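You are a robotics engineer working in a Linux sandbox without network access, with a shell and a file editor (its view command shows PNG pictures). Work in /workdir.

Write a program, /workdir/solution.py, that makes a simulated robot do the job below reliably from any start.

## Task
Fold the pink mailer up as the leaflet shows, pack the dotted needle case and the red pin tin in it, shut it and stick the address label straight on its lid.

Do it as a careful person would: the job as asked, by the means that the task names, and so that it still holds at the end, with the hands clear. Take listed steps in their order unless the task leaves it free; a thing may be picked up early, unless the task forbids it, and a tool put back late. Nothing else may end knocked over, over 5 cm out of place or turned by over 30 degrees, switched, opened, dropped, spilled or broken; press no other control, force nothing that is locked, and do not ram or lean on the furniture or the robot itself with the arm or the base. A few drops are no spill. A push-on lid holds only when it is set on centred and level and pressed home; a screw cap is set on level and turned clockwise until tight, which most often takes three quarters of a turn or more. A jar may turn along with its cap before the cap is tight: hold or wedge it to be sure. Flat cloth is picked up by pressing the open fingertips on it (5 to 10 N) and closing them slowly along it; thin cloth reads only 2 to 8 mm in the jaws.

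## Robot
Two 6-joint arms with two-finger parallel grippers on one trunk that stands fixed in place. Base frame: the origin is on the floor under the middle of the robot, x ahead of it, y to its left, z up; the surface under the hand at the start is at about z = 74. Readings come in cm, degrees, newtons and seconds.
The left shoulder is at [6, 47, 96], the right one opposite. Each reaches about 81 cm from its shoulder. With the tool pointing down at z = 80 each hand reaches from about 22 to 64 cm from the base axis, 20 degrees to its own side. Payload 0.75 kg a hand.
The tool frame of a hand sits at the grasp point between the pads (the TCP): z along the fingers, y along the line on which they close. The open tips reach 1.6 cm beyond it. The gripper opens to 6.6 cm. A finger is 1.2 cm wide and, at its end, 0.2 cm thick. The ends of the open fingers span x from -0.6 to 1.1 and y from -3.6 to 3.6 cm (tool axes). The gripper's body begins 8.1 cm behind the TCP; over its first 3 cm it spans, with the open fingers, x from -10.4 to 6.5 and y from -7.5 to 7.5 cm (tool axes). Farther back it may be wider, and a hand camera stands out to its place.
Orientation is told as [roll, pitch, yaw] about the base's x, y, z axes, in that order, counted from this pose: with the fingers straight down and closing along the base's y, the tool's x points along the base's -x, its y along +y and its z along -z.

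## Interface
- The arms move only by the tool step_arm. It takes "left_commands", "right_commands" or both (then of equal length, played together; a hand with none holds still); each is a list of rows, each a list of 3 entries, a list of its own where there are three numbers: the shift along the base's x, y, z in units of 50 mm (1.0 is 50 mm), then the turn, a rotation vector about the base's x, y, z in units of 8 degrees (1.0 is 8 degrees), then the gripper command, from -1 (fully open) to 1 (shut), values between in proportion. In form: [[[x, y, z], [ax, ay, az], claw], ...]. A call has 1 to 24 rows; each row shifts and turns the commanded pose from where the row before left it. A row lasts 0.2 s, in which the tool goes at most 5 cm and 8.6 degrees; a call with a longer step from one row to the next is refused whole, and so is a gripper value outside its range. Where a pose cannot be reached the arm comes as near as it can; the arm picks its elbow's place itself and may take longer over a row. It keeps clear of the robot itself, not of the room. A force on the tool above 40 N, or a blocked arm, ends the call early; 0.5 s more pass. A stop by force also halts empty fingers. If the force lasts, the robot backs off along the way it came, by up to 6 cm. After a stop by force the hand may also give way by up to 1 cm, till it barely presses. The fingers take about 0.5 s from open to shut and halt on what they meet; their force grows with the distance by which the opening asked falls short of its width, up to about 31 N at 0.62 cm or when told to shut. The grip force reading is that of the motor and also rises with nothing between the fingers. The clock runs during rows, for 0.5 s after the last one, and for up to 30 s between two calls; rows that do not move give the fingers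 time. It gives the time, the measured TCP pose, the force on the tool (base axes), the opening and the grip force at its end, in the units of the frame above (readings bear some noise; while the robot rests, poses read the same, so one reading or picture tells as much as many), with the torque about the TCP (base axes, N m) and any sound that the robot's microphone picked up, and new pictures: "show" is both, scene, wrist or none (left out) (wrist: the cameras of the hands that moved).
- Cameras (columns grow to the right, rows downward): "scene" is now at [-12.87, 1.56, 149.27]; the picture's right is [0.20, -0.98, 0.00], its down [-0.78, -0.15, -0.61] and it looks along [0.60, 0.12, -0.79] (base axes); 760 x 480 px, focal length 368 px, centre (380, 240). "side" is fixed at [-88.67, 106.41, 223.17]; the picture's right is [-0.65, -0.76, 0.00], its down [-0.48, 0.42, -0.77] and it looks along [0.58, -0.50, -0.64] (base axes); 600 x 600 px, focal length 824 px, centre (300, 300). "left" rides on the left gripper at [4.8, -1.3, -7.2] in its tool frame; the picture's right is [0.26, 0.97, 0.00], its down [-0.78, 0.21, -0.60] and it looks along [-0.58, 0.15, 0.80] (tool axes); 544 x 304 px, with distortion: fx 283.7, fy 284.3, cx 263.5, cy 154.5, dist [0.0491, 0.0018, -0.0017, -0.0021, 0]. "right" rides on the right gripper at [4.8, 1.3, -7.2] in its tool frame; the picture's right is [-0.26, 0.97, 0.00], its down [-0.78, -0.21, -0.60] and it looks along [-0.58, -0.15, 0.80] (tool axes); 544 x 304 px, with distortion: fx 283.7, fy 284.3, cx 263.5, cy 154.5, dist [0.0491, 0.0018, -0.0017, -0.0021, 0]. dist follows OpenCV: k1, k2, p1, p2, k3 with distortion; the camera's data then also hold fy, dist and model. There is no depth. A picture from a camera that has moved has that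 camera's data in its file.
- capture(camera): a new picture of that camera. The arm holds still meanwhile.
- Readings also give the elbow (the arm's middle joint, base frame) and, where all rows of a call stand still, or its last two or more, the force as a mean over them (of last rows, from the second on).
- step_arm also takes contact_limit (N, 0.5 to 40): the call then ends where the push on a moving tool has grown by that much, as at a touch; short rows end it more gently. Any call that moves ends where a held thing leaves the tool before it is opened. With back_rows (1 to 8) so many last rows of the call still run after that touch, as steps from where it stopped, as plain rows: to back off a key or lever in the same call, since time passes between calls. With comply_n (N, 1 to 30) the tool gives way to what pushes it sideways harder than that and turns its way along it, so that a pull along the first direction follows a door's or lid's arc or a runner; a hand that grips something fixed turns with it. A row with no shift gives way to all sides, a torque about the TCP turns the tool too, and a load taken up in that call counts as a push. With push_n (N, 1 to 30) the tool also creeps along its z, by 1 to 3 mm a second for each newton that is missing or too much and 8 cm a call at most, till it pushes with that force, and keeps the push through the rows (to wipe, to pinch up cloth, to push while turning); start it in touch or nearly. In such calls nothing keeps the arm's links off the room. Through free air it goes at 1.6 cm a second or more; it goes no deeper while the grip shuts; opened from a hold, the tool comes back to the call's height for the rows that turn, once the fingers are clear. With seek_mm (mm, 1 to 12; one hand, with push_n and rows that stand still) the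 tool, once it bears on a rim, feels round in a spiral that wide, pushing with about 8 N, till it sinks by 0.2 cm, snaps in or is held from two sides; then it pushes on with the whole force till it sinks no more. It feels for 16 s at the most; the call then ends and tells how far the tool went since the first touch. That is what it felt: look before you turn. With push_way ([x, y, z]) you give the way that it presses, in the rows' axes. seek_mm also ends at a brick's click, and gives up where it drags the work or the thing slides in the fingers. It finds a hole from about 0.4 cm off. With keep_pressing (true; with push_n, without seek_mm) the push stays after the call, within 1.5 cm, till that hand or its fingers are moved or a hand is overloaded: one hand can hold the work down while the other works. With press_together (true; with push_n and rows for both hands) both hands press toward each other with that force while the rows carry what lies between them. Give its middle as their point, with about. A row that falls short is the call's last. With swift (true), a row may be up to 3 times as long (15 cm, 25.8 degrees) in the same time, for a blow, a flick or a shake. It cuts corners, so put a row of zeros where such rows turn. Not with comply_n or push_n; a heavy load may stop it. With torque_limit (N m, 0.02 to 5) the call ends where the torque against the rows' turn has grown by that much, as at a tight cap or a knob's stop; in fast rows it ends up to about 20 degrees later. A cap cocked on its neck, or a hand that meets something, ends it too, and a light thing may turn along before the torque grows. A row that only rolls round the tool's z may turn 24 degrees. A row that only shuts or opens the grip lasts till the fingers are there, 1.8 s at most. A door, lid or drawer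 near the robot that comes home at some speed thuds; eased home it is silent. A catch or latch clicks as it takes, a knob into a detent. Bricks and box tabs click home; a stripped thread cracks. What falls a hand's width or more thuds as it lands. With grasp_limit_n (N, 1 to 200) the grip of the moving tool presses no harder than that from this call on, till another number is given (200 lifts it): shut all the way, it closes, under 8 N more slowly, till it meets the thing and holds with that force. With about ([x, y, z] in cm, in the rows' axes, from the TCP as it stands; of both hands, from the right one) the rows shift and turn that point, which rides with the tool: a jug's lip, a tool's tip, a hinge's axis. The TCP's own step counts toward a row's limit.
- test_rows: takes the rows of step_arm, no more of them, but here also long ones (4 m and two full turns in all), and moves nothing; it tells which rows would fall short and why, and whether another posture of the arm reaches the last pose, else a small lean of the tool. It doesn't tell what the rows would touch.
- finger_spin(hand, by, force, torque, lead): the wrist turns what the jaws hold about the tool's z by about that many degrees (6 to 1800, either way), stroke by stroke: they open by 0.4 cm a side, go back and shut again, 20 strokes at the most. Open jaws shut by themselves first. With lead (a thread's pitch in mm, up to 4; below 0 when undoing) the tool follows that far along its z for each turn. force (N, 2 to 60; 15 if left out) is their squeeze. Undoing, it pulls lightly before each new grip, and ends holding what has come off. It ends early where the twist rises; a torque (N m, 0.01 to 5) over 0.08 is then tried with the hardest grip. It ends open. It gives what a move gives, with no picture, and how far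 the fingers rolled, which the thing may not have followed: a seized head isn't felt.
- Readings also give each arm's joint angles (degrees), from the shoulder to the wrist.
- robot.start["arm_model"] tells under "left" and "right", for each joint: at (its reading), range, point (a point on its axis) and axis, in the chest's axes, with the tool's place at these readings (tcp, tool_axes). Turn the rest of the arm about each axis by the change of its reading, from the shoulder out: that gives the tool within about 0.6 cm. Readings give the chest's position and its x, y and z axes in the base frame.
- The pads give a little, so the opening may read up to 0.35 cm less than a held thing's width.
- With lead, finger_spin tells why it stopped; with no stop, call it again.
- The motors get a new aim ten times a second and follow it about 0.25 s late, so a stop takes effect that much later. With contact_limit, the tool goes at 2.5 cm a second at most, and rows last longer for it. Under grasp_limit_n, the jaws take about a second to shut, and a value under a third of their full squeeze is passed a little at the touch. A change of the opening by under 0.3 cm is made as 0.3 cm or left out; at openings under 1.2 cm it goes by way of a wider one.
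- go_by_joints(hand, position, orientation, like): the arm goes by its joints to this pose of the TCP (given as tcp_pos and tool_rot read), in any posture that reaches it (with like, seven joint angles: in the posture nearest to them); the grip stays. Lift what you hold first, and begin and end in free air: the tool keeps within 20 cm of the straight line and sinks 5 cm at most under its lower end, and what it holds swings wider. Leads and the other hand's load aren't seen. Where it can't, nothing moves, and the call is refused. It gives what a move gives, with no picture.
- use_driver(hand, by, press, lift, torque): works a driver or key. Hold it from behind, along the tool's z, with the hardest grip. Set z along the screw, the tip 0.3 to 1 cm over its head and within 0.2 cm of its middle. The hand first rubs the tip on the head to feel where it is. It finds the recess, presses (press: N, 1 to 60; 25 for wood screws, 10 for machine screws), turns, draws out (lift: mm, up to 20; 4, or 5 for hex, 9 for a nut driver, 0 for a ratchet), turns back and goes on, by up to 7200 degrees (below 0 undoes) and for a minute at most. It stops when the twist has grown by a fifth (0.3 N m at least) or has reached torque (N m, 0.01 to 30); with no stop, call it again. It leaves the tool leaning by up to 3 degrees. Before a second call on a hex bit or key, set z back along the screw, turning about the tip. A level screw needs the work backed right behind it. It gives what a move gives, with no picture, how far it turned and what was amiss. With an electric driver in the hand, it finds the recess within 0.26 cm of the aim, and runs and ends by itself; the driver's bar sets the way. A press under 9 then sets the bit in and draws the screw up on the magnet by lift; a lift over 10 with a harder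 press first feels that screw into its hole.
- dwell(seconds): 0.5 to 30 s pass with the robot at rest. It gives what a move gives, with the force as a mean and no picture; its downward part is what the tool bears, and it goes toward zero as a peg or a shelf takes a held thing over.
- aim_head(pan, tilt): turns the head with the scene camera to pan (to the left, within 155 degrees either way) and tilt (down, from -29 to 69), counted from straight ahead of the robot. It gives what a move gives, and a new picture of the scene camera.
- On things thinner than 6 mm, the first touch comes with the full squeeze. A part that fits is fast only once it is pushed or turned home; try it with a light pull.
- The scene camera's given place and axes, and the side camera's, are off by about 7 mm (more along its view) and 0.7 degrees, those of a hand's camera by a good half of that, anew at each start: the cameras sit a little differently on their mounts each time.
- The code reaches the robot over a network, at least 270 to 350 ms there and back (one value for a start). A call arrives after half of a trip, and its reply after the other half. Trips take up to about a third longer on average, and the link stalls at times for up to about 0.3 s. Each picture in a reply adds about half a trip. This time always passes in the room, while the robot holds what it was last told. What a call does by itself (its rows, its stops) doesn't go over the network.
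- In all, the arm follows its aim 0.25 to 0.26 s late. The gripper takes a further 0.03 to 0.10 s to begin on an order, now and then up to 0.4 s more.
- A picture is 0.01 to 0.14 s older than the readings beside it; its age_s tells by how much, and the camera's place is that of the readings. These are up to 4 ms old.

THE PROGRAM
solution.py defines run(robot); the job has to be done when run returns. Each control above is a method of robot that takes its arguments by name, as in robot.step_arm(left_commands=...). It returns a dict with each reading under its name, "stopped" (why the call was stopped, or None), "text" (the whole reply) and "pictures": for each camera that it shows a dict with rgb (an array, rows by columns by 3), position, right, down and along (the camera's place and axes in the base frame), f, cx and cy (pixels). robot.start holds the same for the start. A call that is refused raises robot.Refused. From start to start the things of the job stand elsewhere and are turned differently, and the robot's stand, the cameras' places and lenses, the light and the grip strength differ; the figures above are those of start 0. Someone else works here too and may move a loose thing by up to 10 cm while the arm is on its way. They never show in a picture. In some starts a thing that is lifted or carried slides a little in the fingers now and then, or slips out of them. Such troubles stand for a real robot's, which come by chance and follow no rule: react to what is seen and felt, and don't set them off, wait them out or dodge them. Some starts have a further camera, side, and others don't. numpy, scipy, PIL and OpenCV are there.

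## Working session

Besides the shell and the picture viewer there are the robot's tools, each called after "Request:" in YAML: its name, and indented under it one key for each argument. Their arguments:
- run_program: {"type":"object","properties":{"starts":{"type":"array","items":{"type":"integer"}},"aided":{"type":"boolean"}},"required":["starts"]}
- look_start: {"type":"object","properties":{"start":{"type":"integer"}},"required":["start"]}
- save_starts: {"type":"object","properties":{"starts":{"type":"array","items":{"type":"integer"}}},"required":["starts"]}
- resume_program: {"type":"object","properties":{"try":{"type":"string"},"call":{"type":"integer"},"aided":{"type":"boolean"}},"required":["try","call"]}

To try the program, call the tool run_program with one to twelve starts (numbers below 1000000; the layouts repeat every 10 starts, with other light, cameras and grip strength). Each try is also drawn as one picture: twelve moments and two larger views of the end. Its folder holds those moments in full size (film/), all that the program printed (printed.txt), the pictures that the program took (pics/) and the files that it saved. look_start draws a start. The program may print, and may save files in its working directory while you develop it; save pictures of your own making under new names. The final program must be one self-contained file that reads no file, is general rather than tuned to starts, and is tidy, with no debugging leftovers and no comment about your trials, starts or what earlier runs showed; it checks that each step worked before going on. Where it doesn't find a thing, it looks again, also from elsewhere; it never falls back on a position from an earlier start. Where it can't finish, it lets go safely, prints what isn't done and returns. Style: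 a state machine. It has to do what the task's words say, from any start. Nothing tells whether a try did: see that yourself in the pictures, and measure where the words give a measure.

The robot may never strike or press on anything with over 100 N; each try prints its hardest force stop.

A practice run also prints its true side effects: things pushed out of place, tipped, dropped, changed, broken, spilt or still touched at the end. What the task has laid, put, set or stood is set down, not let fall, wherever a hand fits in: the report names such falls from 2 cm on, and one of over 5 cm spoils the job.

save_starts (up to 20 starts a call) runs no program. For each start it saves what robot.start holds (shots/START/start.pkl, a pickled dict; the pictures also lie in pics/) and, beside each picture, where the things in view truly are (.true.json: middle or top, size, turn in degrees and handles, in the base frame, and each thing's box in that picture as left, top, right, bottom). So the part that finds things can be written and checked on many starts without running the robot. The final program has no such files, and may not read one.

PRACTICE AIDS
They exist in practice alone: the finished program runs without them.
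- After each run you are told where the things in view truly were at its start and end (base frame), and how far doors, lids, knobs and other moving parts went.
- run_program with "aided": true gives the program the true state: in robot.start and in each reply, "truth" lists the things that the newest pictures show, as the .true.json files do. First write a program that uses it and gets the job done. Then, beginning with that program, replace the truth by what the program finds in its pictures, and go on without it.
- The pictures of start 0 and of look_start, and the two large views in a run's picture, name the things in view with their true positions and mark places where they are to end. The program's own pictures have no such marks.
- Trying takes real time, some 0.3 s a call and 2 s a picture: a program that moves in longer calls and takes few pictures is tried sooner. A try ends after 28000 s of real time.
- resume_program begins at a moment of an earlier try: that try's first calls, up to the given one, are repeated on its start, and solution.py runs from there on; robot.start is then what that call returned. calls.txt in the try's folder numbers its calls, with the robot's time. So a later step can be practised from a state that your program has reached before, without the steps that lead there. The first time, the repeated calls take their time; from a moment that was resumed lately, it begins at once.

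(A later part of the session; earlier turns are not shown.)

Request:
run_program:
  starts: [68,69,70,71,72,73,74,75,76,77,78,79]
  aided: true

```text
start 68: the program ran to its end; ended at 1312 s after 416 calls; force stops 2, the hardest at 43 N; side effects: none; picture: runs/066_start68/film.png
truly, at the start (base frame, cm): pink mailer middle [44.4, -12.6, 75.0], turned 10.0 degrees; dotted needle case middle [50.4, 23.7, 75.7], turned -48.0 degrees; pink mailer inside top [44.4, -12.2, 75.2], turned 10.0 degrees; red pin tin middle [28.3, 17.2, 75.7], turned 116.0 degrees; address label middle [41.8, -37.1, 82.4], turned -90.0 degrees; pink mailer left front ear middle [35.7, -22.0, 75.0], turned to -0.0 degrees (shut 90.0, open 0.0); pink mailer left outer wall middle [33.5, -14.5, 75.0], turned to 0.0 degrees (shut 90.0, open 0.0); pink mailer left wall top middle [30.5, -15.0, 75.0], turned to -0.0 degrees (shut 90.0, open 0.0); pink mailer left inner wall middle [27.5, -15.5, 75.0], turned to -0.0 degrees (shut 90.0, open 0.0); pink mailer front wall middle [45.8, -20.3, 75.0], turned to 0.0 degrees (shut 90.0, open 0.0); label feeder middle [46.4, -37.1, 78.6], turned -90.0 degrees; pink mailer left back ear middle [33.0, -6.7, 75.0], turned to 0.0 degrees (shut 90.0, open 0.0); black project board middle [41.4, -8.1, 74.4], turned -90.0 degrees; pink mailer left lid wing middle [32.7, 1.3, 75.0], turned to 0.0 degrees (shut 90.0, open 0.0); pink mailer back wall middle [43.1, -4.8, 75.0], turned to -0.0 degrees (shut 90.0, open 0.0); pink mailer tuck flap middle [40.5, 10.1, 75.0], turned to -0.0 degrees (shut 90.0, open 0.0)
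truly, at the end (base frame, cm): pink mailer middle [35.5, -2.1, 75.0], turned -93.0 degrees; dotted needle case middle [35.8, 1.2, 76.0], turned 178.0 degrees; pink mailer inside top [35.9, -2.1, 75.2], turned -93.0 degrees; red pin tin middle [35.8, -5.4, 76.0], turned 33.0 degrees; address label middle [36.4, -4.5, 80.5], turned -88.0 degrees; label feeder middle [46.6, -37.0, 78.6], turned -90.0 degrees; pink mailer right wall top middle [35.2, -10.1, 80.6], turned to 89.6 degrees (shut 90.0, open 0.0); pink mailer right front ear middle [32.2, -10.0, 77.7], turned to 89.4 degrees (shut 90.0, open 0.0); pink mailer right outer wall middle [35.2, -10.5, 77.8], turned to 89.5 degrees (shut 90.0, open 0.0); pink mailer right inner wall middle [35.2, -9.8, 77.9], turned to 89.7 degrees (shut 90.0, open 0.0); pink mailer right lid wing middle [35.3, -9.3, 78.3], turned to 91.8 degrees (shut 90.0, open 0.0); pink mailer right back ear middle [38.0, -10.2, 77.6], turned to 89.4 degrees (shut 90.0, open 0.0); pink mailer left wall top middle [35.9, 5.9, 80.6], turned to 89.9 degrees (shut 90.0, open 0.0); pink mailer left front ear middle [32.9, 6.0, 77.7], turned to 89.4 degrees (shut 90.0, open 0.0); pink mailer left outer wall middle [35.9, 6.2, 77.8], turned to 89.5 degrees (shut 90.0, open 0.0); pink mailer left inner wall middle [35.9, 5.5, 77.9], turned to 89.4 degrees (shut 90.0, open 0.0)
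truly, parts that move: pink mailer left front ear turns from 90 (shut) to 0 (open) degrees: -0 at the start, -60.4 to 147.2 on the way, 89.4 at the end; pink mailer left outer wall turns from 90 (shut) to 0 (open) degrees: 0 at the start, -2.7 to 90.6 on the way, 89.5 at the end; pink mailer left wall top turns from 90 (shut) to 0 (open) degrees: -0 at the start, -0 to 94.1 on the way, 89.9 at the end; pink mailer left inner wall turns from 90 (shut) to 0 (open) degrees: -0 at the start, -0 to 107.8 on the way, 89.4 at the end; pink mailer front wall turns from 90 (shut) to 0 (open) degrees: 0 at the start, 0 to 155.6 on the way, 89.1 at the end; pink mailer left back ear turns from 90 (shut) to 0 (open) degrees: 0 at the start, -42.7 to 151.4 on the way, 89.4 at the end; pink mailer left lid wing turns from 90 (shut) to 0 (open) degrees: 0 at the start, -1.7 to 160.3 on the way, 91.1 at the end; pink mailer back wall turns from 90 (shut) to 0 (open) degrees: -0 at the start, -0.2 to 143.1 on the way, 91.4 at the end

start 69: the program ran to its end; ended at 1205 s after 390 calls; force stops 1, the hardest at 42 N; side effects: none; picture: runs/066_start69/film.png
truly, at the start (base frame, cm): pink mailer middle [40.2, 1.2, 75.0], turned -92.0 degrees; dotted needle case middle [63.4, 25.4, 75.7], turned -116.0 degrees; pink mailer inside top [40.6, 1.2, 75.2], turned -92.0 degrees; red pin tin middle [31.4, 24.9, 75.7], turned -109.0 degrees; address label middle [46.9, -28.0, 82.4], turned -92.0 degrees; pink mailer right front ear middle [32.2, -8.8, 75.0], turned to -0.0 degrees (shut 90.0, open 0.0); pink mailer right outer wall middle [39.9, -9.8, 75.0], turned to 0.0 degrees (shut 90.0, open 0.0); pink mailer right wall top middle [39.8, -12.9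, 75.0], turned to -0.0 degrees (shut 90.0, open 0.0); pink mailer right inner wall middle [39.7, -15.9, 75.0], turned to -0.0 degrees (shut 90.0, open 0.0); pink mailer front wall middle [32.3, 1.5, 75.0], turned to 0.0 degrees (shut 90.0, open 0.0); pink mailer right back ear middle [47.7, -9.2, 75.0], turned to 0.0 degrees (shut 90.0, open 0.0); pink mailer left inner wall middle [40.7, 18.4, 75.0], turned to -0.0 degrees (shut 90.0, open 0.0); pink mailer left wall top middle [40.6, 15.4, 75.0], turned to -0.0 degrees (shut 90.0, open 0.0); pink mailer back wall middle [48.1, 1.0, 75.0], turned to -0.0 degrees (shut 90.0, open 0.0); black project board middle [47.2, 1.0, 74.4], turned -92.0 degrees; pink mailer left outer wall middle [40.5, 12.3, 75.0], turned to 0.0 degrees (shut 90.0, open 0.0)
truly, at the end (base frame, cm): pink mailer middle [35.6, -1.8, 75.0], turned -89.0 degrees; dotted needle case middle [35.9, 1.9, 76.0], turned -178.0 degrees; pink mailer inside top [36.0, -1.8, 75.2], turned -89.0 degrees; red pin tin middle [36.5, -4.8, 76.0], turned -164.0 degrees; address label middle [36.3, -4.2, 80.5], turned -87.0 degrees; label feeder middle [51.6, -28.2, 78.6], turned -92.0 degrees; pink mailer right wall top middle [35.8, -9.8, 80.6], turned to 90.3 degrees (shut 90.0, open 0.0); pink mailer right front ear middle [32.9, -9.9, 77.7], turned to 89.4 degrees (shut 90.0, open 0.0); pink mailer right outer wall middle [35.8, -10.1, 77.8], turned to 89.5 degrees (shut 90.0, open 0.0); pink mailer right inner wall middle [35.8, -9.4, 77.9], turned to 89.0 degrees (shut 90.0, open 0.0); pink mailer right lid wing middle [35.9, -8.9, 78.3], turned to 90.8 degrees (shut 90.0, open 0.0); pink mailer right back ear middle [38.7, -9.7, 77.6], turned to 89.4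 degrees (shut 90.0, open 0.0); pink mailer left wall top middle [35.4, 6.2, 80.5], turned to 92.6 degrees (shut 90.0, open 0.0); pink mailer left front ear middle [32.5, 6.2, 77.7], turned to 89.4 degrees (shut 90.0, open 0.0); pink mailer left outer wall middle [35.4, 6.6, 77.8], turned to 89.5 degrees (shut 90.0, open 0.0); pink mailer left inner wall middle [35.5, 5.9, 77.9], turned to 86.7 degrees (shut 90.0, open 0.0)
truly, parts that move: pink mailer right front ear turns from 90 (shut) to 0 (open) degrees: -0 at the start, -30.3 to 144 on the way, 89.4 at the end; pink mailer right outer wall turns from 90 (shut) to 0 (open) degrees: 0 at the start, -0.2 to 90.7 on the way, 89.5 at the end; pink mailer right wall top turns from 90 (shut) to 0 (open) degrees: -0 at the start, -0 to 98.8 on the way, 90.3 at the end; pink mailer right inner wall turns from 90 (shut) to 0 (open) degrees: -0 at the start, -0 to 101.3 on the way, 89 at the end; pink mailer front wall turns from 90 (shut) to 0 (open) degrees: 0 at the start, 0 to 147.6 on the way, 89.1 at the end; pink mailer right back ear turns from 90 (shut) to 0 (open) degrees: 0 at the start, -17.5 to 146.2 on the way, 89.4 at the end; pink mailer left inner wall turns from 90 (shut) to 0 (open) degrees: -0 at the start, -0 to 101.2 on the way, 86.7 at the end; pink mailer left wall top turns from 90 (shut) to 0 (open) degrees: -0 at the start, -0 to 94.8 on the way, 92.6 at the end

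start 70: the program ran to its end; ended at 1141 s after 368 calls; force stops 0; side effects: none; picture: runs/066_start70/film.png
truly, at the start (base frame, cm): pink mailer middle [40.1, -9.2, 75.0], turned 5.0 degrees; dotted needle case middle [56.9, 28.1, 75.7], turned 62.0 degrees; pink mailer inside top [40.1, -8.8, 75.2], turned 5.0 degrees; red pin tin middle [32.0, 26.2, 75.7], turned -23.0 degrees; address label middle [40.8, -29.2, 82.4], turned -91.0 degrees; pink mailer tuck flap middle [38.0, 13.7, 75.0], turned to -0.0 degrees (shut 90.0, open 0.0); pink mailer lid middle [38.7, 6.4, 75.0], turned to -0.0 degrees (shut 90.0, open 0.0); pink mailer right lid wing middle [47.8, 7.3, 75.0], turned to 0.0 degrees (shut 90.0, open 0.0); pink mailer left lid wing middle [29.5, 5.6, 75.0], turned to 0.0 degrees (shut 90.0, open 0.0); black project board middle [41.0, -0.2, 74.4], turned -91.0 degrees; pink mailer back wall middle [39.4, -1.3, 75.0], turned to -0.0 degrees (shut 90.0, open 0.0); pink mailer right back ear middle [49.6, -0.5, 75.0], turned to 0.0 degrees (shut 90.0, open 0.0); pink mailer left back ear middle [29.2, -2.4, 75.0], turned to 0.0 degrees (shut 90.0, open 0.0); pink mailer left wall top middle [26.0, -10.5, 75.0], turned to -0.0 degrees (shut 90.0, open 0.0); pink mailer left outer wall middle [29.1, -10.2, 75.0], turned to -0.0 degrees (shut 90.0, open 0.0); pink mailer left inner wall middle [23.0, -10.8, 75.0], turned to -0.0 degrees (shut 90.0, open 0.0)
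truly, at the end (base frame, cm): pink mailer middle [36.1, -1.7, 75.0], turned -91.0 degrees; dotted needle case middle [37.1, 1.6, 76.0], turned -1.0 degrees; red pin tin middle [36.6, -4.9, 76.0], turned -84.0 degrees; address label middle [36.1, -4.2, 80.5], turned -91.0 degrees; label feeder middle [45.5, -29.3, 78.6], turned -91.0 degrees; pink mailer right wall top middle [36.0, -9.7, 80.5], turned to 91.6 degrees (shut 90.0, open 0.0); pink mailer right outer wall middle [36.0, -10.0, 77.8], turned to 89.5 degrees (shut 90.0, open 0.0); pink mailer right inner wall middle [36.0, -9.3, 77.9], turned to 87.6 degrees (shut 90.0, open 0.0); pink mailer right lid wing middle [36.1, -8.7, 78.3], turned to 94.2 degrees (shut 90.0, open 0.0); pink mailer right back ear middle [38.8, -9.7, 77.6], turned to 89.4 degrees (shut 90.0, open 0.0); pink mailer left wall top middle [36.3, 6.3, 80.5], turned to 91.7 degrees (shut 90.0, open 0.0); pink mailer left front ear middle [33.3, 6.4, 77.7], turned to 89.4 degrees (shut 90.0, open 0.0); pink mailer left outer wall middle [36.3, 6.7, 77.8], turned to 89.5 degrees (shut 90.0, open 0.0); pink mailer left inner wall middle [36.3, 6.0, 77.9], turned to 87.6 degrees (shut 90.0, open 0.0); pink mailer left lid wing middle [36.3, 5.4, 78.3], turned to 92.7 degrees (shut 90.0, open 0.0); pink mailer left back ear middle [39.1, 6.3, 77.6], turned to 89.4 degrees (shut 90.0, open 0.0)
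truly, parts that move: pink mailer tuck flap turns from 90 (shut) to 0 (open) degrees: -0 at the start, -10.6 to 126 on the way, 88.3 at the end; pink mailer lid turns from 90 (shut) to 0 (open) degrees: -0 at the start, -38.9 to 91.5 on the way, 91.2 at the end; pink mailer right lid wing turns from 90 (shut) to 0 (open) degrees: 0 at the start, -1.4 to 163 on the way, 94.2 at the end; pink mailer left lid wing turns from 90 (shut) to 0 (open) degrees: 0 at the start, -3.5 to 160.9 on the way, 92.7 at the end; pink mailer back wall turns from 90 (shut) to 0 (open) degrees: -0 at the start, -0.2 to 143.8 on the way, 91.4 at the end; pink mailer right back ear turns from 90 (shut) to 0 (open) degrees: 0 at the start, -16.8 to 147.5 on the way, 89.4 at the end; pink mailer left back ear turns from 90 (shut) to 0 (open) degrees: 0 at the start, -43.7 to 148.5 on the way, 89.4 at the end; pink mailer left wall top turns from 90 (shut) to 0 (open) degrees: -0 at the start, -0 to 94.4 on the way, 91.7 at the end

start 71: the program ran to its end; ended at 1259 s after 396 calls; force stops 0; side effects: none; picture: runs/066_start71/film.png
truly, at the start (base frame, cm): pink mailer middle [34.7, 0.3, 75.0], turned -115.0 degrees; dotted needle case middle [48.2, 31.8, 75.7], turned -90.0 degrees; pink mailer inside top [35.1, 0.1, 75.2], turned -115.0 degrees; red pin tin middle [29.5, 24.2, 75.7], turned 29.0 degrees; address label middle [44.5, -31.6, 82.4], turned -87.0 degrees; pink mailer right outer wall middle [29.9, -9.8, 75.0], turned to 0.0 degrees (shut 90.0, open 0.0); pink mailer right back ear middle [37.3, -12.3, 75.0], turned to 0.0 degrees (shut 90.0, open 0.0); pink mailer right wall top middle [28.6, -12.6, 75.0], turned to -0.0 degrees (shut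 90.0, open 0.0); pink mailer right inner wall middle [27.3, -15.3, 75.0], turned to -0.0 degrees (shut 90.0, open 0.0); pink mailer back wall middle [41.8, -3.1, 75.0], turned to -0.0 degrees (shut 90.0, open 0.0); pink mailer right front ear middle [23.3, -5.7, 75.0], turned to -0.0 degrees (shut 90.0, open 0.0); pink mailer right lid wing middle [44.9, -14.8, 75.0], turned to 0.0 degrees (shut 90.0, open 0.0); black project board middle [42.4, -2.7, 74.4], turned -87.0 degrees; pink mailer left inner wall middle [42.1, 15.8, 75.0], turned to -0.0 degrees (shut 90.0, open 0.0); pink mailer left front ear middle [32.1, 12.8, 75.0], turned to -0.0 degrees (shut 90.0, open 0.0); pink mailer front wall middle [27.6, 3.6, 75.0], turned to 0.0 degrees (shut 90.0, open 0.0)
truly, at the end (base frame, cm): pink mailer middle [36.0, -2.0, 75.0], turned -89.0 degrees; dotted needle case middle [36.8, 1.5, 76.0], turned 180.0 degrees; pink mailer inside top [36.4, -2.0, 75.2], turned -89.0 degrees; red pin tin middle [36.8, -5.1, 76.0], turned -31.0 degrees; address label middle [36.6, -4.2, 80.5], turned -88.0 degrees; label feeder middle [49.2, -31.4, 78.6], turned -87.0 degrees; pink mailer right wall top middle [36.1, -10.0, 80.5], turned to 90.9 degrees (shut 90.0, open 0.0); pink mailer right front ear middle [33.2, -10.0, 77.7], turned to 89.4 degrees (shut 90.0, open 0.0); pink mailer right outer wall middle [36.1, -10.3, 77.8], turned to 89.5 degrees (shut 90.0, open 0.0); pink mailer right inner wall middle [36.1, -9.6, 77.9], turned to 88.4 degrees (shut 90.0, open 0.0); pink mailer right lid wing middle [36.2, -9.1, 78.3], turned to 93.0 degrees (shut 90.0, open 0.0); pink mailer right back ear middle [39.0, -9.9, 77.6], turned to 89.4 degrees (shut 90.0, open 0.0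); pink mailer left wall top middle [35.9, 6.1, 80.5], turned to 90.0 degrees (shut 90.0, open 0.0); pink mailer left front ear middle [33.0, 6.0, 77.7], turned to 89.4 degrees (shut 90.0, open 0.0); pink mailer left outer wall middle [35.9, 6.4, 77.8], turned to 89.5 degrees (shut 90.0, open 0.0); pink mailer left inner wall middle [35.9, 5.7, 77.9], turned to 89.2 degrees (shut 90.0, open 0.0)
truly, parts that move: pink mailer right outer wall turns from 90 (shut) to 0 (open) degrees: 0 at the start, -0.2 to 90.6 on the way, 89.5 at the end; pink mailer right back ear turns from 90 (shut) to 0 (open) degrees: 0 at the start, -17.1 to 147.5 on the way, 89.4 at the end; pink mailer right wall top turns from 90 (shut) to 0 (open) degrees: -0 at the start, -0 to 98.6 on the way, 90.9 at the end; pink mailer right inner wall turns from 90 (shut) to 0 (open) degrees: -0 at the start, -0.1 to 100.7 on the way, 88.4 at the end; pink mailer back wall turns from 90 (shut) to 0 (open) degrees: -0 at the start, -0.2 to 143.9 on the way, 91.4 at the end; pink mailer right front ear turns from 90 (shut) to 0 (open) degrees: -0 at the start, -60.4 to 145.1 on the way, 89.4 at the end; pink mailer right lid wing turns from 90 (shut) to 0 (open) degrees: 0 at the start, -1 to 161.6 on the way, 93 at the end; pink mailer left inner wall turns from 90 (shut) to 0 (open) degrees: -0 at the start, -0 to 109 on the way, 89.2 at the end

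start 72: the program ran to its end; ended at 1247 s after 394 calls; force stops 0; side effects: none; picture: runs/066_start72/film.png
truly, at the start (base frame, cm): pink mailer middle [34.0, 1.7, 75.0], turned -86.0 degrees; dotted needle case middle [49.6, 26.1, 75.7], turned 117.0 degrees; pink mailer inside top [34.4, 1.7, 75.2], turned -86.0 degrees; red pin tin middle [35.7, 30.5, 75.7], turned 91.0 degrees; address label middle [36.1, -26.8, 82.4], turned -92.0 degrees; pink mailer left inner wall middle [32.7, 18.8, 75.0], turned to -0.0 degrees (shut 90.0, open 0.0); pink mailer left wall top middle [33.0, 15.9, 75.0], turned to -0.0 degrees (shut 90.0, open 0.0); pink mailer left outer wall middle [33.2, 12.8, 75.0], turned to 0.0 degrees (shut 90.0, open 0.0); pink mailer left back ear middle [41.0, 12.5, 75.0], turned to 0.0 degrees (shut 90.0, open 0.0); pink mailer left front ear middle [25.5, 11.3, 75.0], turned to -0.0 degrees (shut 90.0, open 0.0); pink mailer left lid wing middle [49.0, 12.0, 75.0], turned to 0.0 degrees (shut 90.0, open 0.0); pink mailer back wall middle [41.9, 2.3, 75.0], turned to -0.0 degrees (shut 90.0, open 0.0); black project board middle [36.6, 2.2, 74.4], turned -92.0 degrees; pink mailer lid middle [49.6, 2.9, 75.0], turned to -0.0 degrees (shut 90.0, open 0.0); pink mailer front wall middle [26.2, 1.1, 75.0], turned to 0.0 degrees (shut 90.0, open 0.0); pink mailer right front ear middle [27.0, -9.1, 75.0], turned to -0.0 degrees (shut 90.0, open 0.0)
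truly, at the end (base frame, cm): pink mailer middle [34.8, -1.2, 75.0], turned -91.0 degrees; dotted needle case middle [35.7, 2.2, 76.0], turned -2.0 degrees; pink mailer inside top [35.2, -1.2, 75.2], turned -91.0 degrees; red pin tin middle [35.6, -4.4, 76.0], turned 60.0 degrees; address label middle [35.1, -3.6, 80.5], turned -91.0 degrees; label feeder middle [40.8, -27.1, 78.6], turned -92.0 degrees; pink mailer right wall top middle [34.7, -9.2, 80.5], turned to 90.8 degrees (shut 90.0, open 0.0); pink mailer right front ear middle [31.8, -9.2, 77.7], turned to 89.4 degrees (shut 90.0, open 0.0); pink mailer right outer wall middle [34.7, -9.6, 77.8], turned to 89.5 degrees (shut 90.0, open 0.0); pink mailer right inner wall middle [34.7, -8.9, 77.9], turned to 88.5 degrees (shut 90.0, open 0.0); pink mailer right lid wing middle [34.8, -8.3, 78.3], turned to 93.3 degrees (shut 90.0, open 0.0); pink mailer right back ear middle [37.6, -9.3, 77.6], turned to 89.4 degrees (shut 90.0, open 0.0); pink mailer left wall top middle [34.9, 6.8, 80.5], turned to 92.5 degrees (shut 90.0, open 0.0); pink mailer left front ear middle [32.0, 6.8, 77.7], turned to 89.4 degrees (shut 90.0, open 0.0); pink mailer left outer wall middle [34.9, 7.1, 77.8], turned to 89.5 degrees (shut 90.0, open 0.0); pink mailer left inner wall middle [34.9, 6.4, 77.9], turned to 86.7 degrees (shut 90.0, open 0.0)
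truly, parts that move: pink mailer left inner wall turns from 90 (shut) to 0 (open) degrees: -0 at the start, -0 to 100.5 on the way, 86.7 at the end; pink mailer left wall top turns from 90 (shut) to 0 (open) degrees: -0 at the start, -0 to 97.7 on the way, 92.5 at the end; pink mailer left outer wall turns from 90 (shut) to 0 (open) degrees: 0 at the start, -0.3 to 91.5 on the way, 89.5 at the end; pink mailer left back ear turns from 90 (shut) to 0 (open) degrees: 0 at the start, -43.1 to 151.5 on the way, 89.4 at the end; pink mailer left front ear turns from 90 (shut) to 0 (open) degrees: -0 at the start, -68.7 to 144.6 on the way, 89.4 at the end; pink mailer left lid wing turns from 90 (shut) to 0 (open) degrees: 0 at the start, -2.4 to 162 on the way, 93.5 at the end; pink mailer back wall turns from 90 (shut) to 0 (open) degrees: -0 at the start, -0.1 to 144.8 on the way, 91.4 at the end; pink mailer lid turns from 90 (shut) to 0 (open) degrees: -0 at the start, -38.4 to 91.5 on the way, 91.3 at the end

start 73: the program ran to its end; ended at 1165 s after 362 calls; force stops 0; side effects: none; picture: runs/066_start73/film.png
truly, at the start (base frame, cm): pink mailer middle [31.0, 3.3, 75.0], turned -63.0 degrees; dotted needle case middle [49.7, 36.8, 75.7], turned 57.0 degrees; pink mailer inside top [31.4, 3.4, 75.2], turned -63.0 degrees; red pin tin middle [36.6, 40.0, 75.3], turned -25.0 degrees; address label middle [36.9, -27.0, 82.4], turned -90.0 degrees; pink mailer front wall middle [24.0, -0.3, 75.0], turned to 0.0 degrees (shut 90.0, open 0.0); pink mailer right front ear middle [28.7, -9.4, 75.0], turned to -0.0 degrees (shut 90.0, open 0.0); pink mailer right outer wall middle [36.0, -6.7, 75.0], turned to 0.0 degrees (shut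 90.0, open 0.0); black project board middle [36.1, 2.0, 74.4], turned -90.0 degrees; pink mailer right wall top middle [37.4, -9.4, 75.0], turned to -0.0 degrees (shut 90.0, open 0.0); pink mailer back wall middle [38.1, 6.8, 75.0], turned to -0.0 degrees (shut 90.0, open 0.0); pink mailer left front ear middle [19.5, 8.9, 75.0], turned to -0.0 degrees (shut 90.0, open 0.0); pink mailer right back ear middle [42.5, -2.4, 75.0], turned to 0.0 degrees (shut 90.0, open 0.0); pink mailer left outer wall middle [26.0, 13.2, 75.0], turned to -0.0 degrees (shut 90.0, open 0.0); pink mailer right inner wall middle [38.7, -12.1, 75.0], turned to -0.0 degrees (shut 90.0, open 0.0); pink mailer left wall top middle [24.6, 15.9, 75.0], turned to -0.0 degrees (shut 90.0, open 0.0)
truly, at the end (base frame, cm): pink mailer middle [35.4, -1.8, 75.0], turned -92.0 degrees; dotted needle case middle [36.3, 1.6, 76.0], turned -3.0 degrees; pink mailer inside top [35.8, -1.8, 75.2], turned -92.0 degrees; red pin tin middle [36.2, -5.1, 76.0], turned -58.0 degrees; address label middle [35.5, -4.2, 80.5], turned -92.0 degrees; label feeder middle [41.6, -27.0, 78.6], turned -90.0 degrees; pink mailer right wall top middle [35.0, -9.8, 80.5], turned to 92.2 degrees (shut 90.0, open 0.0); pink mailer right front ear middle [32.1, -9.6, 77.7], turned to 89.4 degrees (shut 90.0, open 0.0); pink mailer right outer wall middle [35.0, -10.1, 77.8], turned to 89.5 degrees (shut 90.0, open 0.0); pink mailer right inner wall middle [35.1, -9.4, 77.9], turned to 87.0 degrees (shut 90.0, open 0.0); pink mailer right lid wing middle [35.1, -8.9, 78.3], turned to 91.7 degrees (shut 90.0, open 0.0); pink mailer right back ear middle [37.9, -9.9, 77.6], turned to 89.4 degrees (shut 90.0, open 0.0);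 pink mailer left wall top middle [35.7, 6.2, 80.6], turned to 90.4 degrees (shut 90.0, open 0.0); pink mailer left front ear middle [32.8, 6.4, 77.7], turned to 89.4 degrees (shut 90.0, open 0.0); pink mailer left outer wall middle [35.7, 6.6, 77.8], turned to 89.5 degrees (shut 90.0, open 0.0); pink mailer left inner wall middle [35.7, 5.9, 77.9], turned to 88.9 degrees (shut 90.0, open 0.0)
truly, parts that move: pink mailer front wall turns from 90 (shut) to 0 (open) degrees: 0 at the start, 0 to 150.1 on the way, 89.1 at the end; pink mailer right front ear turns from 90 (shut) to 0 (open) degrees: -0 at the start, -40.4 to 145.6 on the way, 89.4 at the end; pink mailer right outer wall turns from 90 (shut) to 0 (open) degrees: 0 at the start, -0.2 to 90.5 on the way, 89.5 at the end; pink mailer right wall top turns from 90 (shut) to 0 (open) degrees: -0 at the start, -0 to 98.8 on the way, 92.2 at the end; pink mailer back wall turns from 90 (shut) to 0 (open) degrees: -0 at the start, -0.1 to 144.6 on the way, 91.4 at the end; pink mailer left front ear turns from 90 (shut) to 0 (open) degrees: -0 at the start, -40.4 to 144.5 on the way, 89.4 at the end; pink mailer right back ear turns from 90 (shut) to 0 (open) degrees: 0 at the start, -18.8 to 145.4 on the way, 89.4 at the end; pink mailer left outer wall turns from 90 (shut) to 0 (open) degrees: -0 at the start, -0.2 to 91.3 on the way, 89.5 at the end

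start 74: the program ran to its end; ended at 1198 s after 379 calls; force stops 0; side effects: none; picture: runs/066_start74/film.png
truly, at the start (base frame, cm): pink mailer middle [33.8, -4.3, 75.0], turned -57.0 degrees; dotted needle case middle [50.6, 22.1, 75.7], turned 36.0 degrees; pink mailer inside top [34.1, -4.1, 75.2], turned -57.0 degrees; red pin tin middle [29.9, 30.0, 75.7], turned 141.0 degrees; address label middle [36.9, -32.4, 82.4], turned -93.0 degrees; pink mailer left lid wing middle [41.9, 12.0, 75.0], turned to 0.0 degrees (shut 90.0, open 0.0); pink mailer left back ear middle [34.7, 8.5, 75.0], turned to 0.0 degrees (shut 90.0, open 0.0); pink mailer left inner wall middle [24.4, 10.1, 75.0], turned to -0.0 degrees (shut 90.0, open 0.0); pink mailer left wall top middle [26.1, 7.6, 75.0], turned to -0.0 degrees (shut 90.0, open 0.0); pink mailer left outer wall middle [27.7, 5.0, 75.0], turned to 0.0 degrees (shut 90.0, open 0.0); pink mailer lid middle [46.9, 4.3, 75.0], turned to -0.0 degrees (shut 90.0, open 0.0); pink mailer tuck flap middle [53.1, 8.3, 75.0], turned to -0.0 degrees (shut 90.0, open 0.0); pink mailer back wall middle [40.4, 0.0, 75.0], turned to -0.0 degrees (shut 90.0, open 0.0); pink mailer front wall middle [27.2, -8.6, 75.0], turned to 0.0 degrees (shut 90.0, open 0.0); pink mailer right front ear middle [32.9, -17.1, 75.0], turned to -0.0 degrees (shut 90.0, open 0.0); black project board middle [37.9, -3.4, 74.4], turned -93.0 degrees
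truly, at the end (base frame, cm): pink mailer middle [36.5, -1.4, 75.0], turned -90.0 degrees; dotted needle case middle [37.3, 2.0, 76.0], turned 2.0 degrees; pink mailer inside top [36.9, -1.4, 75.2], turned -90.0 degrees; red pin tin middle [37.0, -4.5, 76.0], turned 80.0 degrees; address label middle [36.7, -3.9, 80.5], turned -90.0 degrees; label feeder middle [41.5, -32.7, 78.6], turned -93.0 degrees; pink mailer right wall top middle [36.5, -9.4, 80.5], turned to 91.2 degrees (shut 90.0, open 0.0); pink mailer right front ear middle [33.5, -9.4, 77.7], turned to 89.4 degrees (shut 90.0, open 0.0); pink mailer right outer wall middle [36.5, -9.8, 77.8], turned to 89.5 degrees (shut 90.0, open 0.0); pink mailer right inner wall middle [36.5, -9.1, 77.9], turned to 88.0 degrees (shut 90.0, open 0.0); pink mailer right lid wing middle [36.5, -8.5, 78.3], turned to 94.3 degrees (shut 90.0, open 0.0); pink mailer left wall top middle [36.5, 6.6, 80.6], turned to 90.4 degrees (shut 90.0, open 0.0); pink mailer right back ear middle [39.3, -9.4, 77.6], turned to 89.4 degrees (shut 90.0, open 0.0); pink mailer left front ear middle [33.5, 6.6, 77.7], turned to 89.4 degrees (shut 90.0, open 0.0); pink mailer left outer wall middle [36.5, 6.9, 77.8], turned to 89.5 degrees (shut 90.0, open 0.0); pink mailer left inner wall middle [36.5, 6.2, 77.9], turned to 88.9 degrees (shut 90.0, open 0.0)
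truly, parts that move: pink mailer left lid wing turns from 90 (shut) to 0 (open) degrees: 0 at the start, -2.1 to 159.7 on the way, 91.5 at the end; pink mailer left back ear turns from 90 (shut) to 0 (open) degrees: 0 at the start, -45.8 to 148.4 on the way, 89.4 at the end; pink mailer left inner wall turns from 90 (shut) to 0 (open) degrees: -0 at the start, -0 to 101.3 on the way, 88.9 at the end; pink mailer left wall top turns from 90 (shut) to 0 (open) degrees: -0 at the start, -0 to 97.9 on the way, 90.4 at the end; pink mailer left outer wall turns from 90 (shut) to 0 (open) degrees: 0 at the start, -0.2 to 90.6 on the way, 89.5 at the end; pink mailer lid turns from 90 (shut) to 0 (open) degrees: -0 at the start, -39.4 to 91.5 on the way, 91.3 at the end; pink mailer tuck flap turns from 90 (shut) to 0 (open) degrees: -0 at the start, -10 to 126.4 on the way, 88.3 at the end; pink mailer back wall turns from 90 (shut) to 0 (open) degrees: -0 at the start, -0.1 to 147.4 on the way, 91.3 at the end

start 75: the program ran to its end; ended at 1299 s after 419 calls; force stops 0; side effects: none; picture: runs/066_start75/film.png
truly, at the start (base frame, cm): pink mailer middle [39.4, -9.0, 75.0], turned -90.0 degrees; dotted needle case middle [58.7, 27.3, 75.7], turned 93.0 degrees; pink mailer inside top [39.8, -9.0, 75.2], turned -90.0 degrees; red pin tin middle [42.6, 28.8, 75.3], turned 34.0 degrees; address label middle [47.1, -37.9, 82.4], turned -90.0 degrees; pink mailer front wall middle [31.6, -9.0, 75.0], turned to 0.0 degrees (shut 90.0, open 0.0); pink mailer right front ear middle [31.7, -19.2, 75.0], turned to -0.0 degrees (shut 90.0, open 0.0); pink mailer right outer wall middle [39.5, -20.1, 75.0], turned to -0.0 degrees (shut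 90.0, open 0.0); pink mailer right wall top middle [39.5, -23.2, 75.0], turned to -0.0 degrees (shut 90.0, open 0.0); pink mailer left front ear middle [31.6, 1.2, 75.0], turned to -0.0 degrees (shut 90.0, open 0.0); pink mailer left inner wall middle [39.3, 8.2, 75.0], turned to -0.0 degrees (shut 90.0, open 0.0); pink mailer back wall middle [47.3, -8.9, 75.0], turned to -0.0 degrees (shut 90.0, open 0.0); pink mailer left wall top middle [39.4, 5.2, 75.0], turned to -0.0 degrees (shut 90.0, open 0.0); black project board middle [46.4, -8.9, 74.4], turned -90.0 degrees; pink mailer left outer wall middle [39.4, 2.1, 75.0], turned to -0.0 degrees (shut 90.0, open 0.0); pink mailer right inner wall middle [39.5, -26.2, 75.0], turned to -0.0 degrees (shut 90.0, open 0.0)
truly, at the end (base frame, cm): pink mailer middle [36.0, 0.0, 75.0], turned -91.0 degrees; dotted needle case middle [36.7, 3.4, 76.0], turned 180.0 degrees; pink mailer inside top [36.4, 0.0, 75.2], turned -91.0 degrees; red pin tin middle [36.7, -3.4, 76.0], turned 3.0 degrees; address label middle [36.1, -2.5, 80.5], turned -90.0 degrees; label feeder middle [51.8, -38.0, 78.6], turned -90.0 degrees; pink mailer left wall top middle [36.0, 8.0, 80.5], turned to 90.3 degrees (shut 90.0, open 0.0); pink mailer right wall top middle [35.9, -8.0, 80.5], turned to 91.6 degrees (shut 90.0, open 0.0); pink mailer left front ear middle [33.1, 8.0, 77.7], turned to 89.4 degrees (shut 90.0, open 0.0); pink mailer right front ear middle [32.9, -8.0, 77.7], turned to 89.4 degrees (shut 90.0, open 0.0); pink mailer left outer wall middle [36.0, 8.3, 77.8], turned to 89.5 degrees (shut 90.0, open 0.0); pink mailer right outer wall middle [35.9, -8.4, 77.8], turned to 89.5 degrees (shut 90.0, open 0.0); pink mailer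 left inner wall middle [36.0, 7.6, 77.9], turned to 89.0 degrees (shut 90.0, open 0.0); pink mailer right inner wall middle [35.9, -7.7, 77.9], turned to 87.7 degrees (shut 90.0, open 0.0); pink mailer right lid wing middle [35.9, -7.2, 78.3], turned to 90.4 degrees (shut 90.0, open 0.0); pink mailer left lid wing middle [36.1, 7.0, 78.3], turned to 94.9 degrees (shut 90.0, open 0.0)
truly, parts that move: pink mailer front wall turns from 90 (shut) to 0 (open) degrees: 0 at the start, 0 to 155.1 on the way, 89.1 at the end; pink mailer right front ear turns from 90 (shut) to 0 (open) degrees: -0 at the start, -58.7 to 147.2 on the way, 89.4 at the end; pink mailer right outer wall turns from 90 (shut) to 0 (open) degrees: -0 at the start, -0.2 to 90.5 on the way, 89.5 at the end; pink mailer right wall top turns from 90 (shut) to 0 (open) degrees: -0 at the start, -0 to 98.2 on the way, 91.6 at the end; pink mailer left front ear turns from 90 (shut) to 0 (open) degrees: -0 at the start, -58.7 to 142.5 on the way, 89.4 at the end; pink mailer left inner wall turns from 90 (shut) to 0 (open) degrees: -0 at the start, -0 to 109.9 on the way, 89 at the end; pink mailer back wall turns from 90 (shut) to 0 (open) degrees: -0 at the start, -0.2 to 148.6 on the way, 91.3 at the end; pink mailer left wall top turns from 90 (shut) to 0 (open) degrees: -0 at the start, -0.5 to 94.1 on the way, 90.3 at the end

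start 76: the program ran to its end; ended at 1152 s after 370 calls; force stops 1, the hardest at 40 N; side effects: none; picture: runs/066_start76/film.png
truly, at the start (base frame, cm): pink mailer middle [29.6, -3.6, 75.0], turned -91.0 degrees; dotted needle case middle [46.8, 23.9, 75.7], turned -99.0 degrees; pink mailer inside top [30.0, -3.6, 75.2], turned -91.0 degrees; red pin tin middle [29.1, 20.6, 75.7], turned -108.0 degrees; address label middle [36.5, -32.7, 82.4], turned -91.0 degrees; pink mailer left inner wall middle [30.0, 13.6, 75.0], turned to -0.0 degrees (shut 90.0, open 0.0); pink mailer left wall top middle [30.0, 10.6, 75.0], turned to -0.0 degrees (shut 90.0, open 0.0); pink mailer left back ear middle [37.6, 6.5, 75.0], turned to 0.0 degrees (shut 90.0, open 0.0); pink mailer left outer wall middle [29.9, 7.5, 75.0], turned to 0.0 degrees (shut 90.0, open 0.0); pink mailer right outer wall middle [29.4, -14.7, 75.0], turned to 0.0 degrees (shut 90.0, open 0.0); pink mailer left lid wing middle [45.5, 5.2, 75.0], turned to 0.0 degrees (shut 90.0, open 0.0); pink mailer right front ear middle [21.6, -13.6, 75.0], turned to -0.0 degrees (shut 90.0, open 0.0); pink mailer front wall middle [21.8, -3.4, 75.0], turned to 0.0 degrees (shut 90.0, open 0.0); pink mailer right wall top middle [29.3, -17.7, 75.0], turned to -0.0 degrees (shut 90.0, open 0.0); pink mailer left front ear middle [22.1, 6.8, 75.0], turned to -0.0 degrees (shut 90.0, open 0.0); pink mailer right back ear middle [37.1, -14.0, 75.0], turned to 0.0 degrees (shut 90.0, open 0.0)
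truly, at the end (base frame, cm): pink mailer middle [35.0, -0.6, 75.0], turned -96.0 degrees; dotted needle case middle [35.8, 2.6, 76.0], turned 174.0 degrees; pink mailer inside top [35.4, -0.7, 75.2], turned -96.0 degrees; red pin tin middle [34.8, -3.8, 76.0], turned -172.0 degrees; address label middle [35.1, -2.9, 80.5], turned -97.0 degrees; label feeder middle [41.2, -32.9, 78.6], turned -91.0 degrees; pink mailer right wall top middle [34.1, -8.6, 80.6], turned to 90.1 degrees (shut 90.0, open 0.0); pink mailer right outer wall middle [34.0, -8.9, 77.8], turned to 89.5 degrees (shut 90.0, open 0.0); pink mailer right front ear middle [31.1, -8.2, 77.7], turned to 89.4 degrees (shut 90.0, open 0.0); pink mailer left wall top middle [35.8, 7.4, 80.5], turned to 92.4 degrees (shut 90.0, open 0.0); pink mailer right inner wall middle [34.1, -8.2, 77.9], turned to 89.2 degrees (shut 90.0, open 0.0); pink mailer right lid wing middle [34.2, -7.7, 78.3], turned to 92.9 degrees (shut 90.0, open 0.0); pink mailer left front ear middle [32.9, 7.7, 77.7], turned to 89.4 degrees (shut 90.0, open 0.0); pink mailer left outer wall middle [35.9, 7.7, 77.8], turned to 89.5 degrees (shut 90.0, open 0.0); pink mailer left inner wall middle [35.8, 7.0, 77.9], turned to 86.8 degrees (shut 90.0, open 0.0); pink mailer left lid wing middle [35.8, 6.5, 78.3], turned to 91.1 degrees (shut 90.0, open 0.0)
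truly, parts that move: pink mailer left inner wall turns from 90 (shut) to 0 (open) degrees: -0 at the start, -0 to 110.6 on the way, 86.8 at the end; pink mailer left wall top turns from 90 (shut) to 0 (open) degrees: -0 at the start, -0 to 94.9 on the way, 92.4 at the end; pink mailer left back ear turns from 90 (shut) to 0 (open) degrees: 0 at the start, -42.7 to 146.5 on the way, 89.4 at the end; pink mailer left outer wall turns from 90 (shut) to 0 (open) degrees: 0 at the start, -0.2 to 92.6 on the way, 89.5 at the end; pink mailer right outer wall turns from 90 (shut) to 0 (open) degrees: 0 at the start, -0.3 to 90.6 on the way, 89.5 at the end; pink mailer left lid wing turns from 90 (shut) to 0 (open) degrees: 0 at the start, -1 to 159.5 on the way, 91.1 at the end; pink mailer right front ear turns from 90 (shut) to 0 (open) degrees: -0 at the start, -27.9 to 143 on the way, 89.4 at the end; pink mailer front wall turns from 90 (shut) to 0 (open) degrees: 0 at the start, 0 to 147 on the way, 89.1 at the end

start 77: the program ran to its end; ended at 1116 s after 362 calls; force stops 0; side effects: none; picture: runs/066_start77/film.png
truly, at the start (base frame, cm): pink mailer middle [34.7, 1.0, 75.0], turned -95.0 degrees; dotted needle case middle [54.7, 28.7, 75.7], turned 35.0 degrees; pink mailer inside top [35.1, 1.0, 75.2], turned -95.0 degrees; red pin tin middle [31.1, 30.2, 75.7], turned 161.0 degrees; address label middle [40.8, -32.6, 82.4], turned -91.0 degrees; pink mailer left inner wall middle [36.2, 18.1, 75.0], turned to -0.0 degrees (shut 90.0, open 0.0); pink mailer left wall top middle [35.9, 15.2, 75.0], turned to -0.0 degrees (shut 90.0, open 0.0); pink mailer left outer wall middle [35.7, 12.1, 75.0], turned to 0.0 degrees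 (shut 90.0, open 0.0); pink mailer left back ear middle [43.3, 10.6, 75.0], turned to 0.0 degrees (shut 90.0, open 0.0); pink mailer left front ear middle [27.9, 11.9, 75.0], turned to -0.0 degrees (shut 90.0, open 0.0); pink mailer left lid wing middle [51.1, 8.9, 75.0], turned to 0.0 degrees (shut 90.0, open 0.0); pink mailer back wall middle [42.6, 0.4, 75.0], turned to -0.0 degrees (shut 90.0, open 0.0); pink mailer front wall middle [26.9, 1.7, 75.0], turned to 0.0 degrees (shut 90.0, open 0.0); pink mailer lid middle [50.3, -0.3, 75.0], turned to -0.0 degrees (shut 90.0, open 0.0); black project board middle [40.9, -3.6, 74.4], turned -91.0 degrees; pink mailer right front ear middle [26.1, -8.5, 75.0], turned to -0.0 degrees (shut 90.0, open 0.0)
truly, at the end (base frame, cm): pink mailer middle [35.8, -1.5, 75.0], turned -93.0 degrees; dotted needle case middle [36.6, 2.0, 76.0], turned 0.0 degrees; pink mailer inside top [36.2, -1.5, 75.2], turned -93.0 degrees; red pin tin middle [36.4, -4.6, 76.0], turned 99.0 degrees; address label middle [36.0, -3.8, 80.5], turned -92.0 degrees; label feeder middle [45.4, -32.8, 78.6], turned -91.0 degrees; pink mailer right wall top middle [35.4, -9.5, 80.6], turned to 90.0 degrees (shut 90.0, open 0.0); pink mailer right front ear middle [32.5, -9.3, 77.7], turned to 89.4 degrees (shut 90.0, open 0.0); pink mailer right outer wall middle [35.4, -9.8, 77.8], turned to 89.5 degrees (shut 90.0, open 0.0); pink mailer right inner wall middle [35.4, -9.1, 77.9], turned to 89.2 degrees (shut 90.0, open 0.0); pink mailer right lid wing middle [35.5, -8.6, 78.3], turned to 91.3 degrees (shut 90.0, open 0.0); pink mailer right back ear middle [38.3, -9.6, 77.6], turned to 89.4 degrees (shut 90.0, open 0.0); pink mailer left wall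 top middle [36.1, 6.6, 80.6], turned to 90.3 degrees (shut 90.0, open 0.0); pink mailer left front ear middle [33.2, 6.7, 77.7], turned to 89.4 degrees (shut 90.0, open 0.0); pink mailer left outer wall middle [36.2, 6.9, 77.8], turned to 89.5 degrees (shut 90.0, open 0.0); pink mailer left inner wall middle [36.1, 6.2, 77.9], turned to 88.9 degrees (shut 90.0, open 0.0)
truly, parts that move: pink mailer left inner wall turns from 90 (shut) to 0 (open) degrees: -0 at the start, -0 to 110.1 on the way, 88.9 at the end; pink mailer left wall top turns from 90 (shut) to 0 (open) degrees: -0 at the start, -0 to 94.1 on the way, 90.3 at the end; pink mailer left outer wall turns from 90 (shut) to 0 (open) degrees: 0 at the start, -0.2 to 90.6 on the way, 89.5 at the end; pink mailer left back ear turns from 90 (shut) to 0 (open) degrees: 0 at the start, -43.3 to 150.6 on the way, 89.4 at the end; pink mailer left front ear turns from 90 (shut) to 0 (open) degrees: -0 at the start, -61 to 147.1 on the way, 89.4 at the end; pink mailer left lid wing turns from 90 (shut) to 0 (open) degrees: 0 at the start, -1.2 to 160.7 on the way, 91.5 at the end; pink mailer back wall turns from 90 (shut) to 0 (open) degrees: -0 at the start, -0.2 to 144.6 on the way, 91.4 at the end; pink mailer front wall turns from 90 (shut) to 0 (open) degrees: 0 at the start, 0 to 155.8 on the way, 89.1 at the end

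start 78: the program ran to its end; ended at 1169 s after 373 calls; force stops 0; side effects: none; picture: runs/066_start78/film.png
truly, at the start (base frame, cm): pink mailer middle [44.4, -12.6, 75.0], turned 10.0 degrees; dotted needle case middle [50.4, 23.7, 75.7], turned -48.0 degrees; pink mailer inside top [44.4, -12.2, 75.2], turned 10.0 degrees; red pin tin middle [28.3, 17.2, 75.7], turned 116.0 degrees; address label middle [41.8, -37.1, 82.4], turned -90.0 degrees; pink mailer left front ear middle [35.7, -22.0, 75.0], turned to -0.0 degrees (shut 90.0, open 0.0); pink mailer left outer wall middle [33.5, -14.5, 75.0], turned to 0.0 degrees (shut 90.0, open 0.0); pink mailer left lid wing middle [32.7, 1.3, 75.0], turned to 0.0 degrees (shut 90.0, open 0.0); pink mailer left wall top middle [30.5, -15.0, 75.0], turned to -0.0 degrees (shut 90.0, open 0.0); pink mailer front wall middle [45.8, -20.3, 75.0], turned to 0.0 degrees (shut 90.0, open 0.0); pink mailer left inner wall middle [27.5, -15.5, 75.0], turned to -0.0 degrees (shut 90.0, open 0.0); pink mailer tuck flap middle [40.5, 10.1, 75.0], turned to -0.0 degrees (shut 90.0, open 0.0); pink mailer left back ear middle [33.0, -6.7, 75.0], turned to 0.0 degrees (shut 90.0, open 0.0); label feeder middle [46.4, -37.1, 78.6], turned -90.0 degrees; pink mailer lid middle [41.7, 2.8, 75.0], turned to -0.0 degrees (shut 90.0, open 0.0); black project board middle [41.3, -8.1, 74.4], turned -90.0 degrees
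truly, at the end (base frame, cm): pink mailer middle [35.9, -1.8, 75.0], turned -90.0 degrees; dotted needle case middle [36.3, 1.7, 76.0], turned 179.0 degrees; pink mailer inside top [36.3, -1.8, 75.2], turned -90.0 degrees; red pin tin middle [36.4, -4.9, 76.0], turned 26.0 degrees; address label middle [36.2, -4.3, 80.5], turned -89.0 degrees; label feeder middle [46.5, -37.0, 78.6], turned -90.0 degrees; pink mailer right wall top middle [35.9, -9.8, 80.5], turned to 90.8 degrees (shut 90.0, open 0.0); pink mailer right front ear middle [33.0, -9.8, 77.7], turned to 89.4 degrees (shut 90.0, open 0.0); pink mailer right outer wall middle [35.9, -10.2, 77.8], turned to 89.5 degrees (shut 90.0, open 0.0); pink mailer right inner wall middle [35.9, -9.4, 77.9], turned to 88.5 degrees (shut 90.0, open 0.0); pink mailer right lid wing middle [36.0, -8.9, 78.3], turned to 91.9 degrees (shut 90.0, open 0.0); pink mailer left wall top middle [35.8, 6.2, 80.6], turned to 89.5 degrees (shut 90.0, open 0.0); pink mailer right back ear middle [38.8, -9.8, 77.6], turned to 89.4 degrees (shut 90.0, open 0.0); pink mailer left front ear middle [32.9, 6.2, 77.7], turned to 89.4 degrees (shut 90.0, open 0.0); pink mailer left outer wall middle [35.8, 6.6, 77.8], turned to 89.5 degrees (shut 90.0, open 0.0); pink mailer left inner wall middle [35.8, 5.8, 77.9], turned to 89.7 degrees (shut 90.0, open 0.0)
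truly, parts that move: pink mailer left front ear turns from 90 (shut) to 0 (open) degrees: -0 at the start, -61.9 to 145.1 on the way, 89.4 at the end; pink mailer left outer wall turns from 90 (shut) to 0 (open) degrees: 0 at the start, -0.2 to 91.3 on the way, 89.5 at the end; pink mailer left lid wing turns from 90 (shut) to 0 (open) degrees: 0 at the start, -3.6 to 162.2 on the way, 91.9 at the end; pink mailer left wall top turns from 90 (shut) to 0 (open) degrees: -0 at the start, -0 to 95.6 on the way, 89.5 at the end; pink mailer front wall turns from 90 (shut) to 0 (open) degrees: 0 at the start, 0 to 156.1 on the way, 89.1 at the end; pink mailer left inner wall turns from 90 (shut) to 0 (open) degrees: -0 at the start, -0 to 109.5 on the way, 89.7 at the end; pink mailer tuck flap turns from 90 (shut) to 0 (open) degrees: -0 at the start, -10.3 to 126.5 on the way, 88.4 at the end; pink mailer left back ear turns from 90 (shut) to 0 (open) degrees: 0 at the start, -43 to 150 on the way, 89.4 at the end

start 79: the program ran to its end; ended at 1324 s after 414 calls; force stops 2, the hardest at 49 N; side effects: none; picture: runs/066_start79/film.png
truly, at the start (base frame, cm): pink mailer middle [40.2, 1.2, 75.0], turned -92.0 degrees; dotted needle case middle [63.4, 25.4, 75.7], turned -116.0 degrees; pink mailer inside top [40.6, 1.2, 75.2], turned -92.0 degrees; red pin tin middle [31.4, 24.9, 75.7], turned -109.0 degrees; address label middle [46.9, -28.0, 82.4], turned -92.0 degrees; pink mailer right front ear middle [32.2, -8.8, 75.0], turned to -0.0 degrees (shut 90.0, open 0.0); pink mailer front wall middle [32.3, 1.5, 75.0], turned to 0.0 degrees (shut 90.0, open 0.0); pink mailer right outer wall middle [39.9, -9.8, 75.0],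 turned to 0.0 degrees (shut 90.0, open 0.0); pink mailer right wall top middle [39.8, -12.9, 75.0], turned to -0.0 degrees (shut 90.0, open 0.0); pink mailer left inner wall middle [40.7, 18.4, 75.0], turned to -0.0 degrees (shut 90.0, open 0.0); pink mailer right inner wall middle [39.7, -15.9, 75.0], turned to -0.0 degrees (shut 90.0, open 0.0); pink mailer left wall top middle [40.6, 15.4, 75.0], turned to -0.0 degrees (shut 90.0, open 0.0); pink mailer left front ear middle [32.7, 11.7, 75.0], turned to -0.0 degrees (shut 90.0, open 0.0); pink mailer left outer wall middle [40.5, 12.3, 75.0], turned to 0.0 degrees (shut 90.0, open 0.0); pink mailer right back ear middle [47.7, -9.2, 75.0], turned to 0.0 degrees (shut 90.0, open 0.0); pink mailer left back ear middle [48.3, 11.2, 75.0], turned to 0.0 degrees (shut 90.0, open 0.0)
truly, at the end (base frame, cm): pink mailer middle [36.3, -1.2, 75.0], turned -90.0 degrees; dotted needle case middle [37.2, 2.5, 76.0], turned -179.0 degrees; pink mailer inside top [36.7, -1.2, 75.2], turned -90.0 degrees; red pin tin middle [37.0, -4.2, 76.0], turned -168.0 degrees; address label middle [36.8, -3.7, 80.5], turned -88.0 degrees; label feeder middle [51.7, -28.2, 78.6], turned -92.0 degrees; pink mailer right wall top middle [36.3, -9.2, 80.5], turned to 91.0 degrees (shut 90.0, open 0.0); pink mailer right front ear middle [33.4, -9.2, 77.7], turned to 89.4 degrees (shut 90.0, open 0.0); pink mailer right outer wall middle [36.3, -9.6, 77.8], turned to 89.5 degrees (shut 90.0, open 0.0); pink mailer left wall top middle [36.3, 6.8, 80.6], turned to 88.9 degrees (shut 90.0, open 0.0); pink mailer right inner wall middle [36.3, -8.9, 77.9], turned to 88.2 degrees (shut 90.0, open 0.0); pink mailer right lid wing middle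 [36.4, -8.3, 78.3], turned to 93.5 degrees (shut 90.0, open 0.0); pink mailer right back ear middle [39.2, -9.2, 77.6], turned to 89.4 degrees (shut 90.0, open 0.0); pink mailer left front ear middle [33.3, 6.8, 77.7], turned to 89.4 degrees (shut 90.0, open 0.0); pink mailer left outer wall middle [36.3, 7.1, 77.8], turned to 89.5 degrees (shut 90.0, open 0.0); pink mailer left inner wall middle [36.3, 6.4, 77.9], turned to 90.3 degrees (shut 90.0, open 0.0)
truly, parts that move: pink mailer right front ear turns from 90 (shut) to 0 (open) degrees: -0 at the start, -30.2 to 146.3 on the way, 89.4 at the end; pink mailer front wall turns from 90 (shut) to 0 (open) degrees: 0 at the start, 0 to 147.6 on the way, 89.1 at the end; pink mailer right outer wall turns from 90 (shut) to 0 (open) degrees: 0 at the start, -0.2 to 90.6 on the way, 89.5 at the end; pink mailer right wall top turns from 90 (shut) to 0 (open) degrees: -0 at the start, -0.8 to 98.7 on the way, 91 at the end; pink mailer left inner wall turns from 90 (shut) to 0 (open) degrees: -0 at the start, -0 to 109.5 on the way, 90.3 at the end; pink mailer right inner wall turns from 90 (shut) to 0 (open) degrees: -0 at the start, -0 to 100.8 on the way, 88.2 at the end; pink mailer left wall top turns from 90 (shut) to 0 (open) degrees: -0 at the start, -0 to 94.1 on the way, 88.9 at the end; pink mailer left front ear turns from 90 (shut) to 0 (open) degrees: -0 at the start, -30.2 to 144.5 on the way, 89.4 at the end
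```

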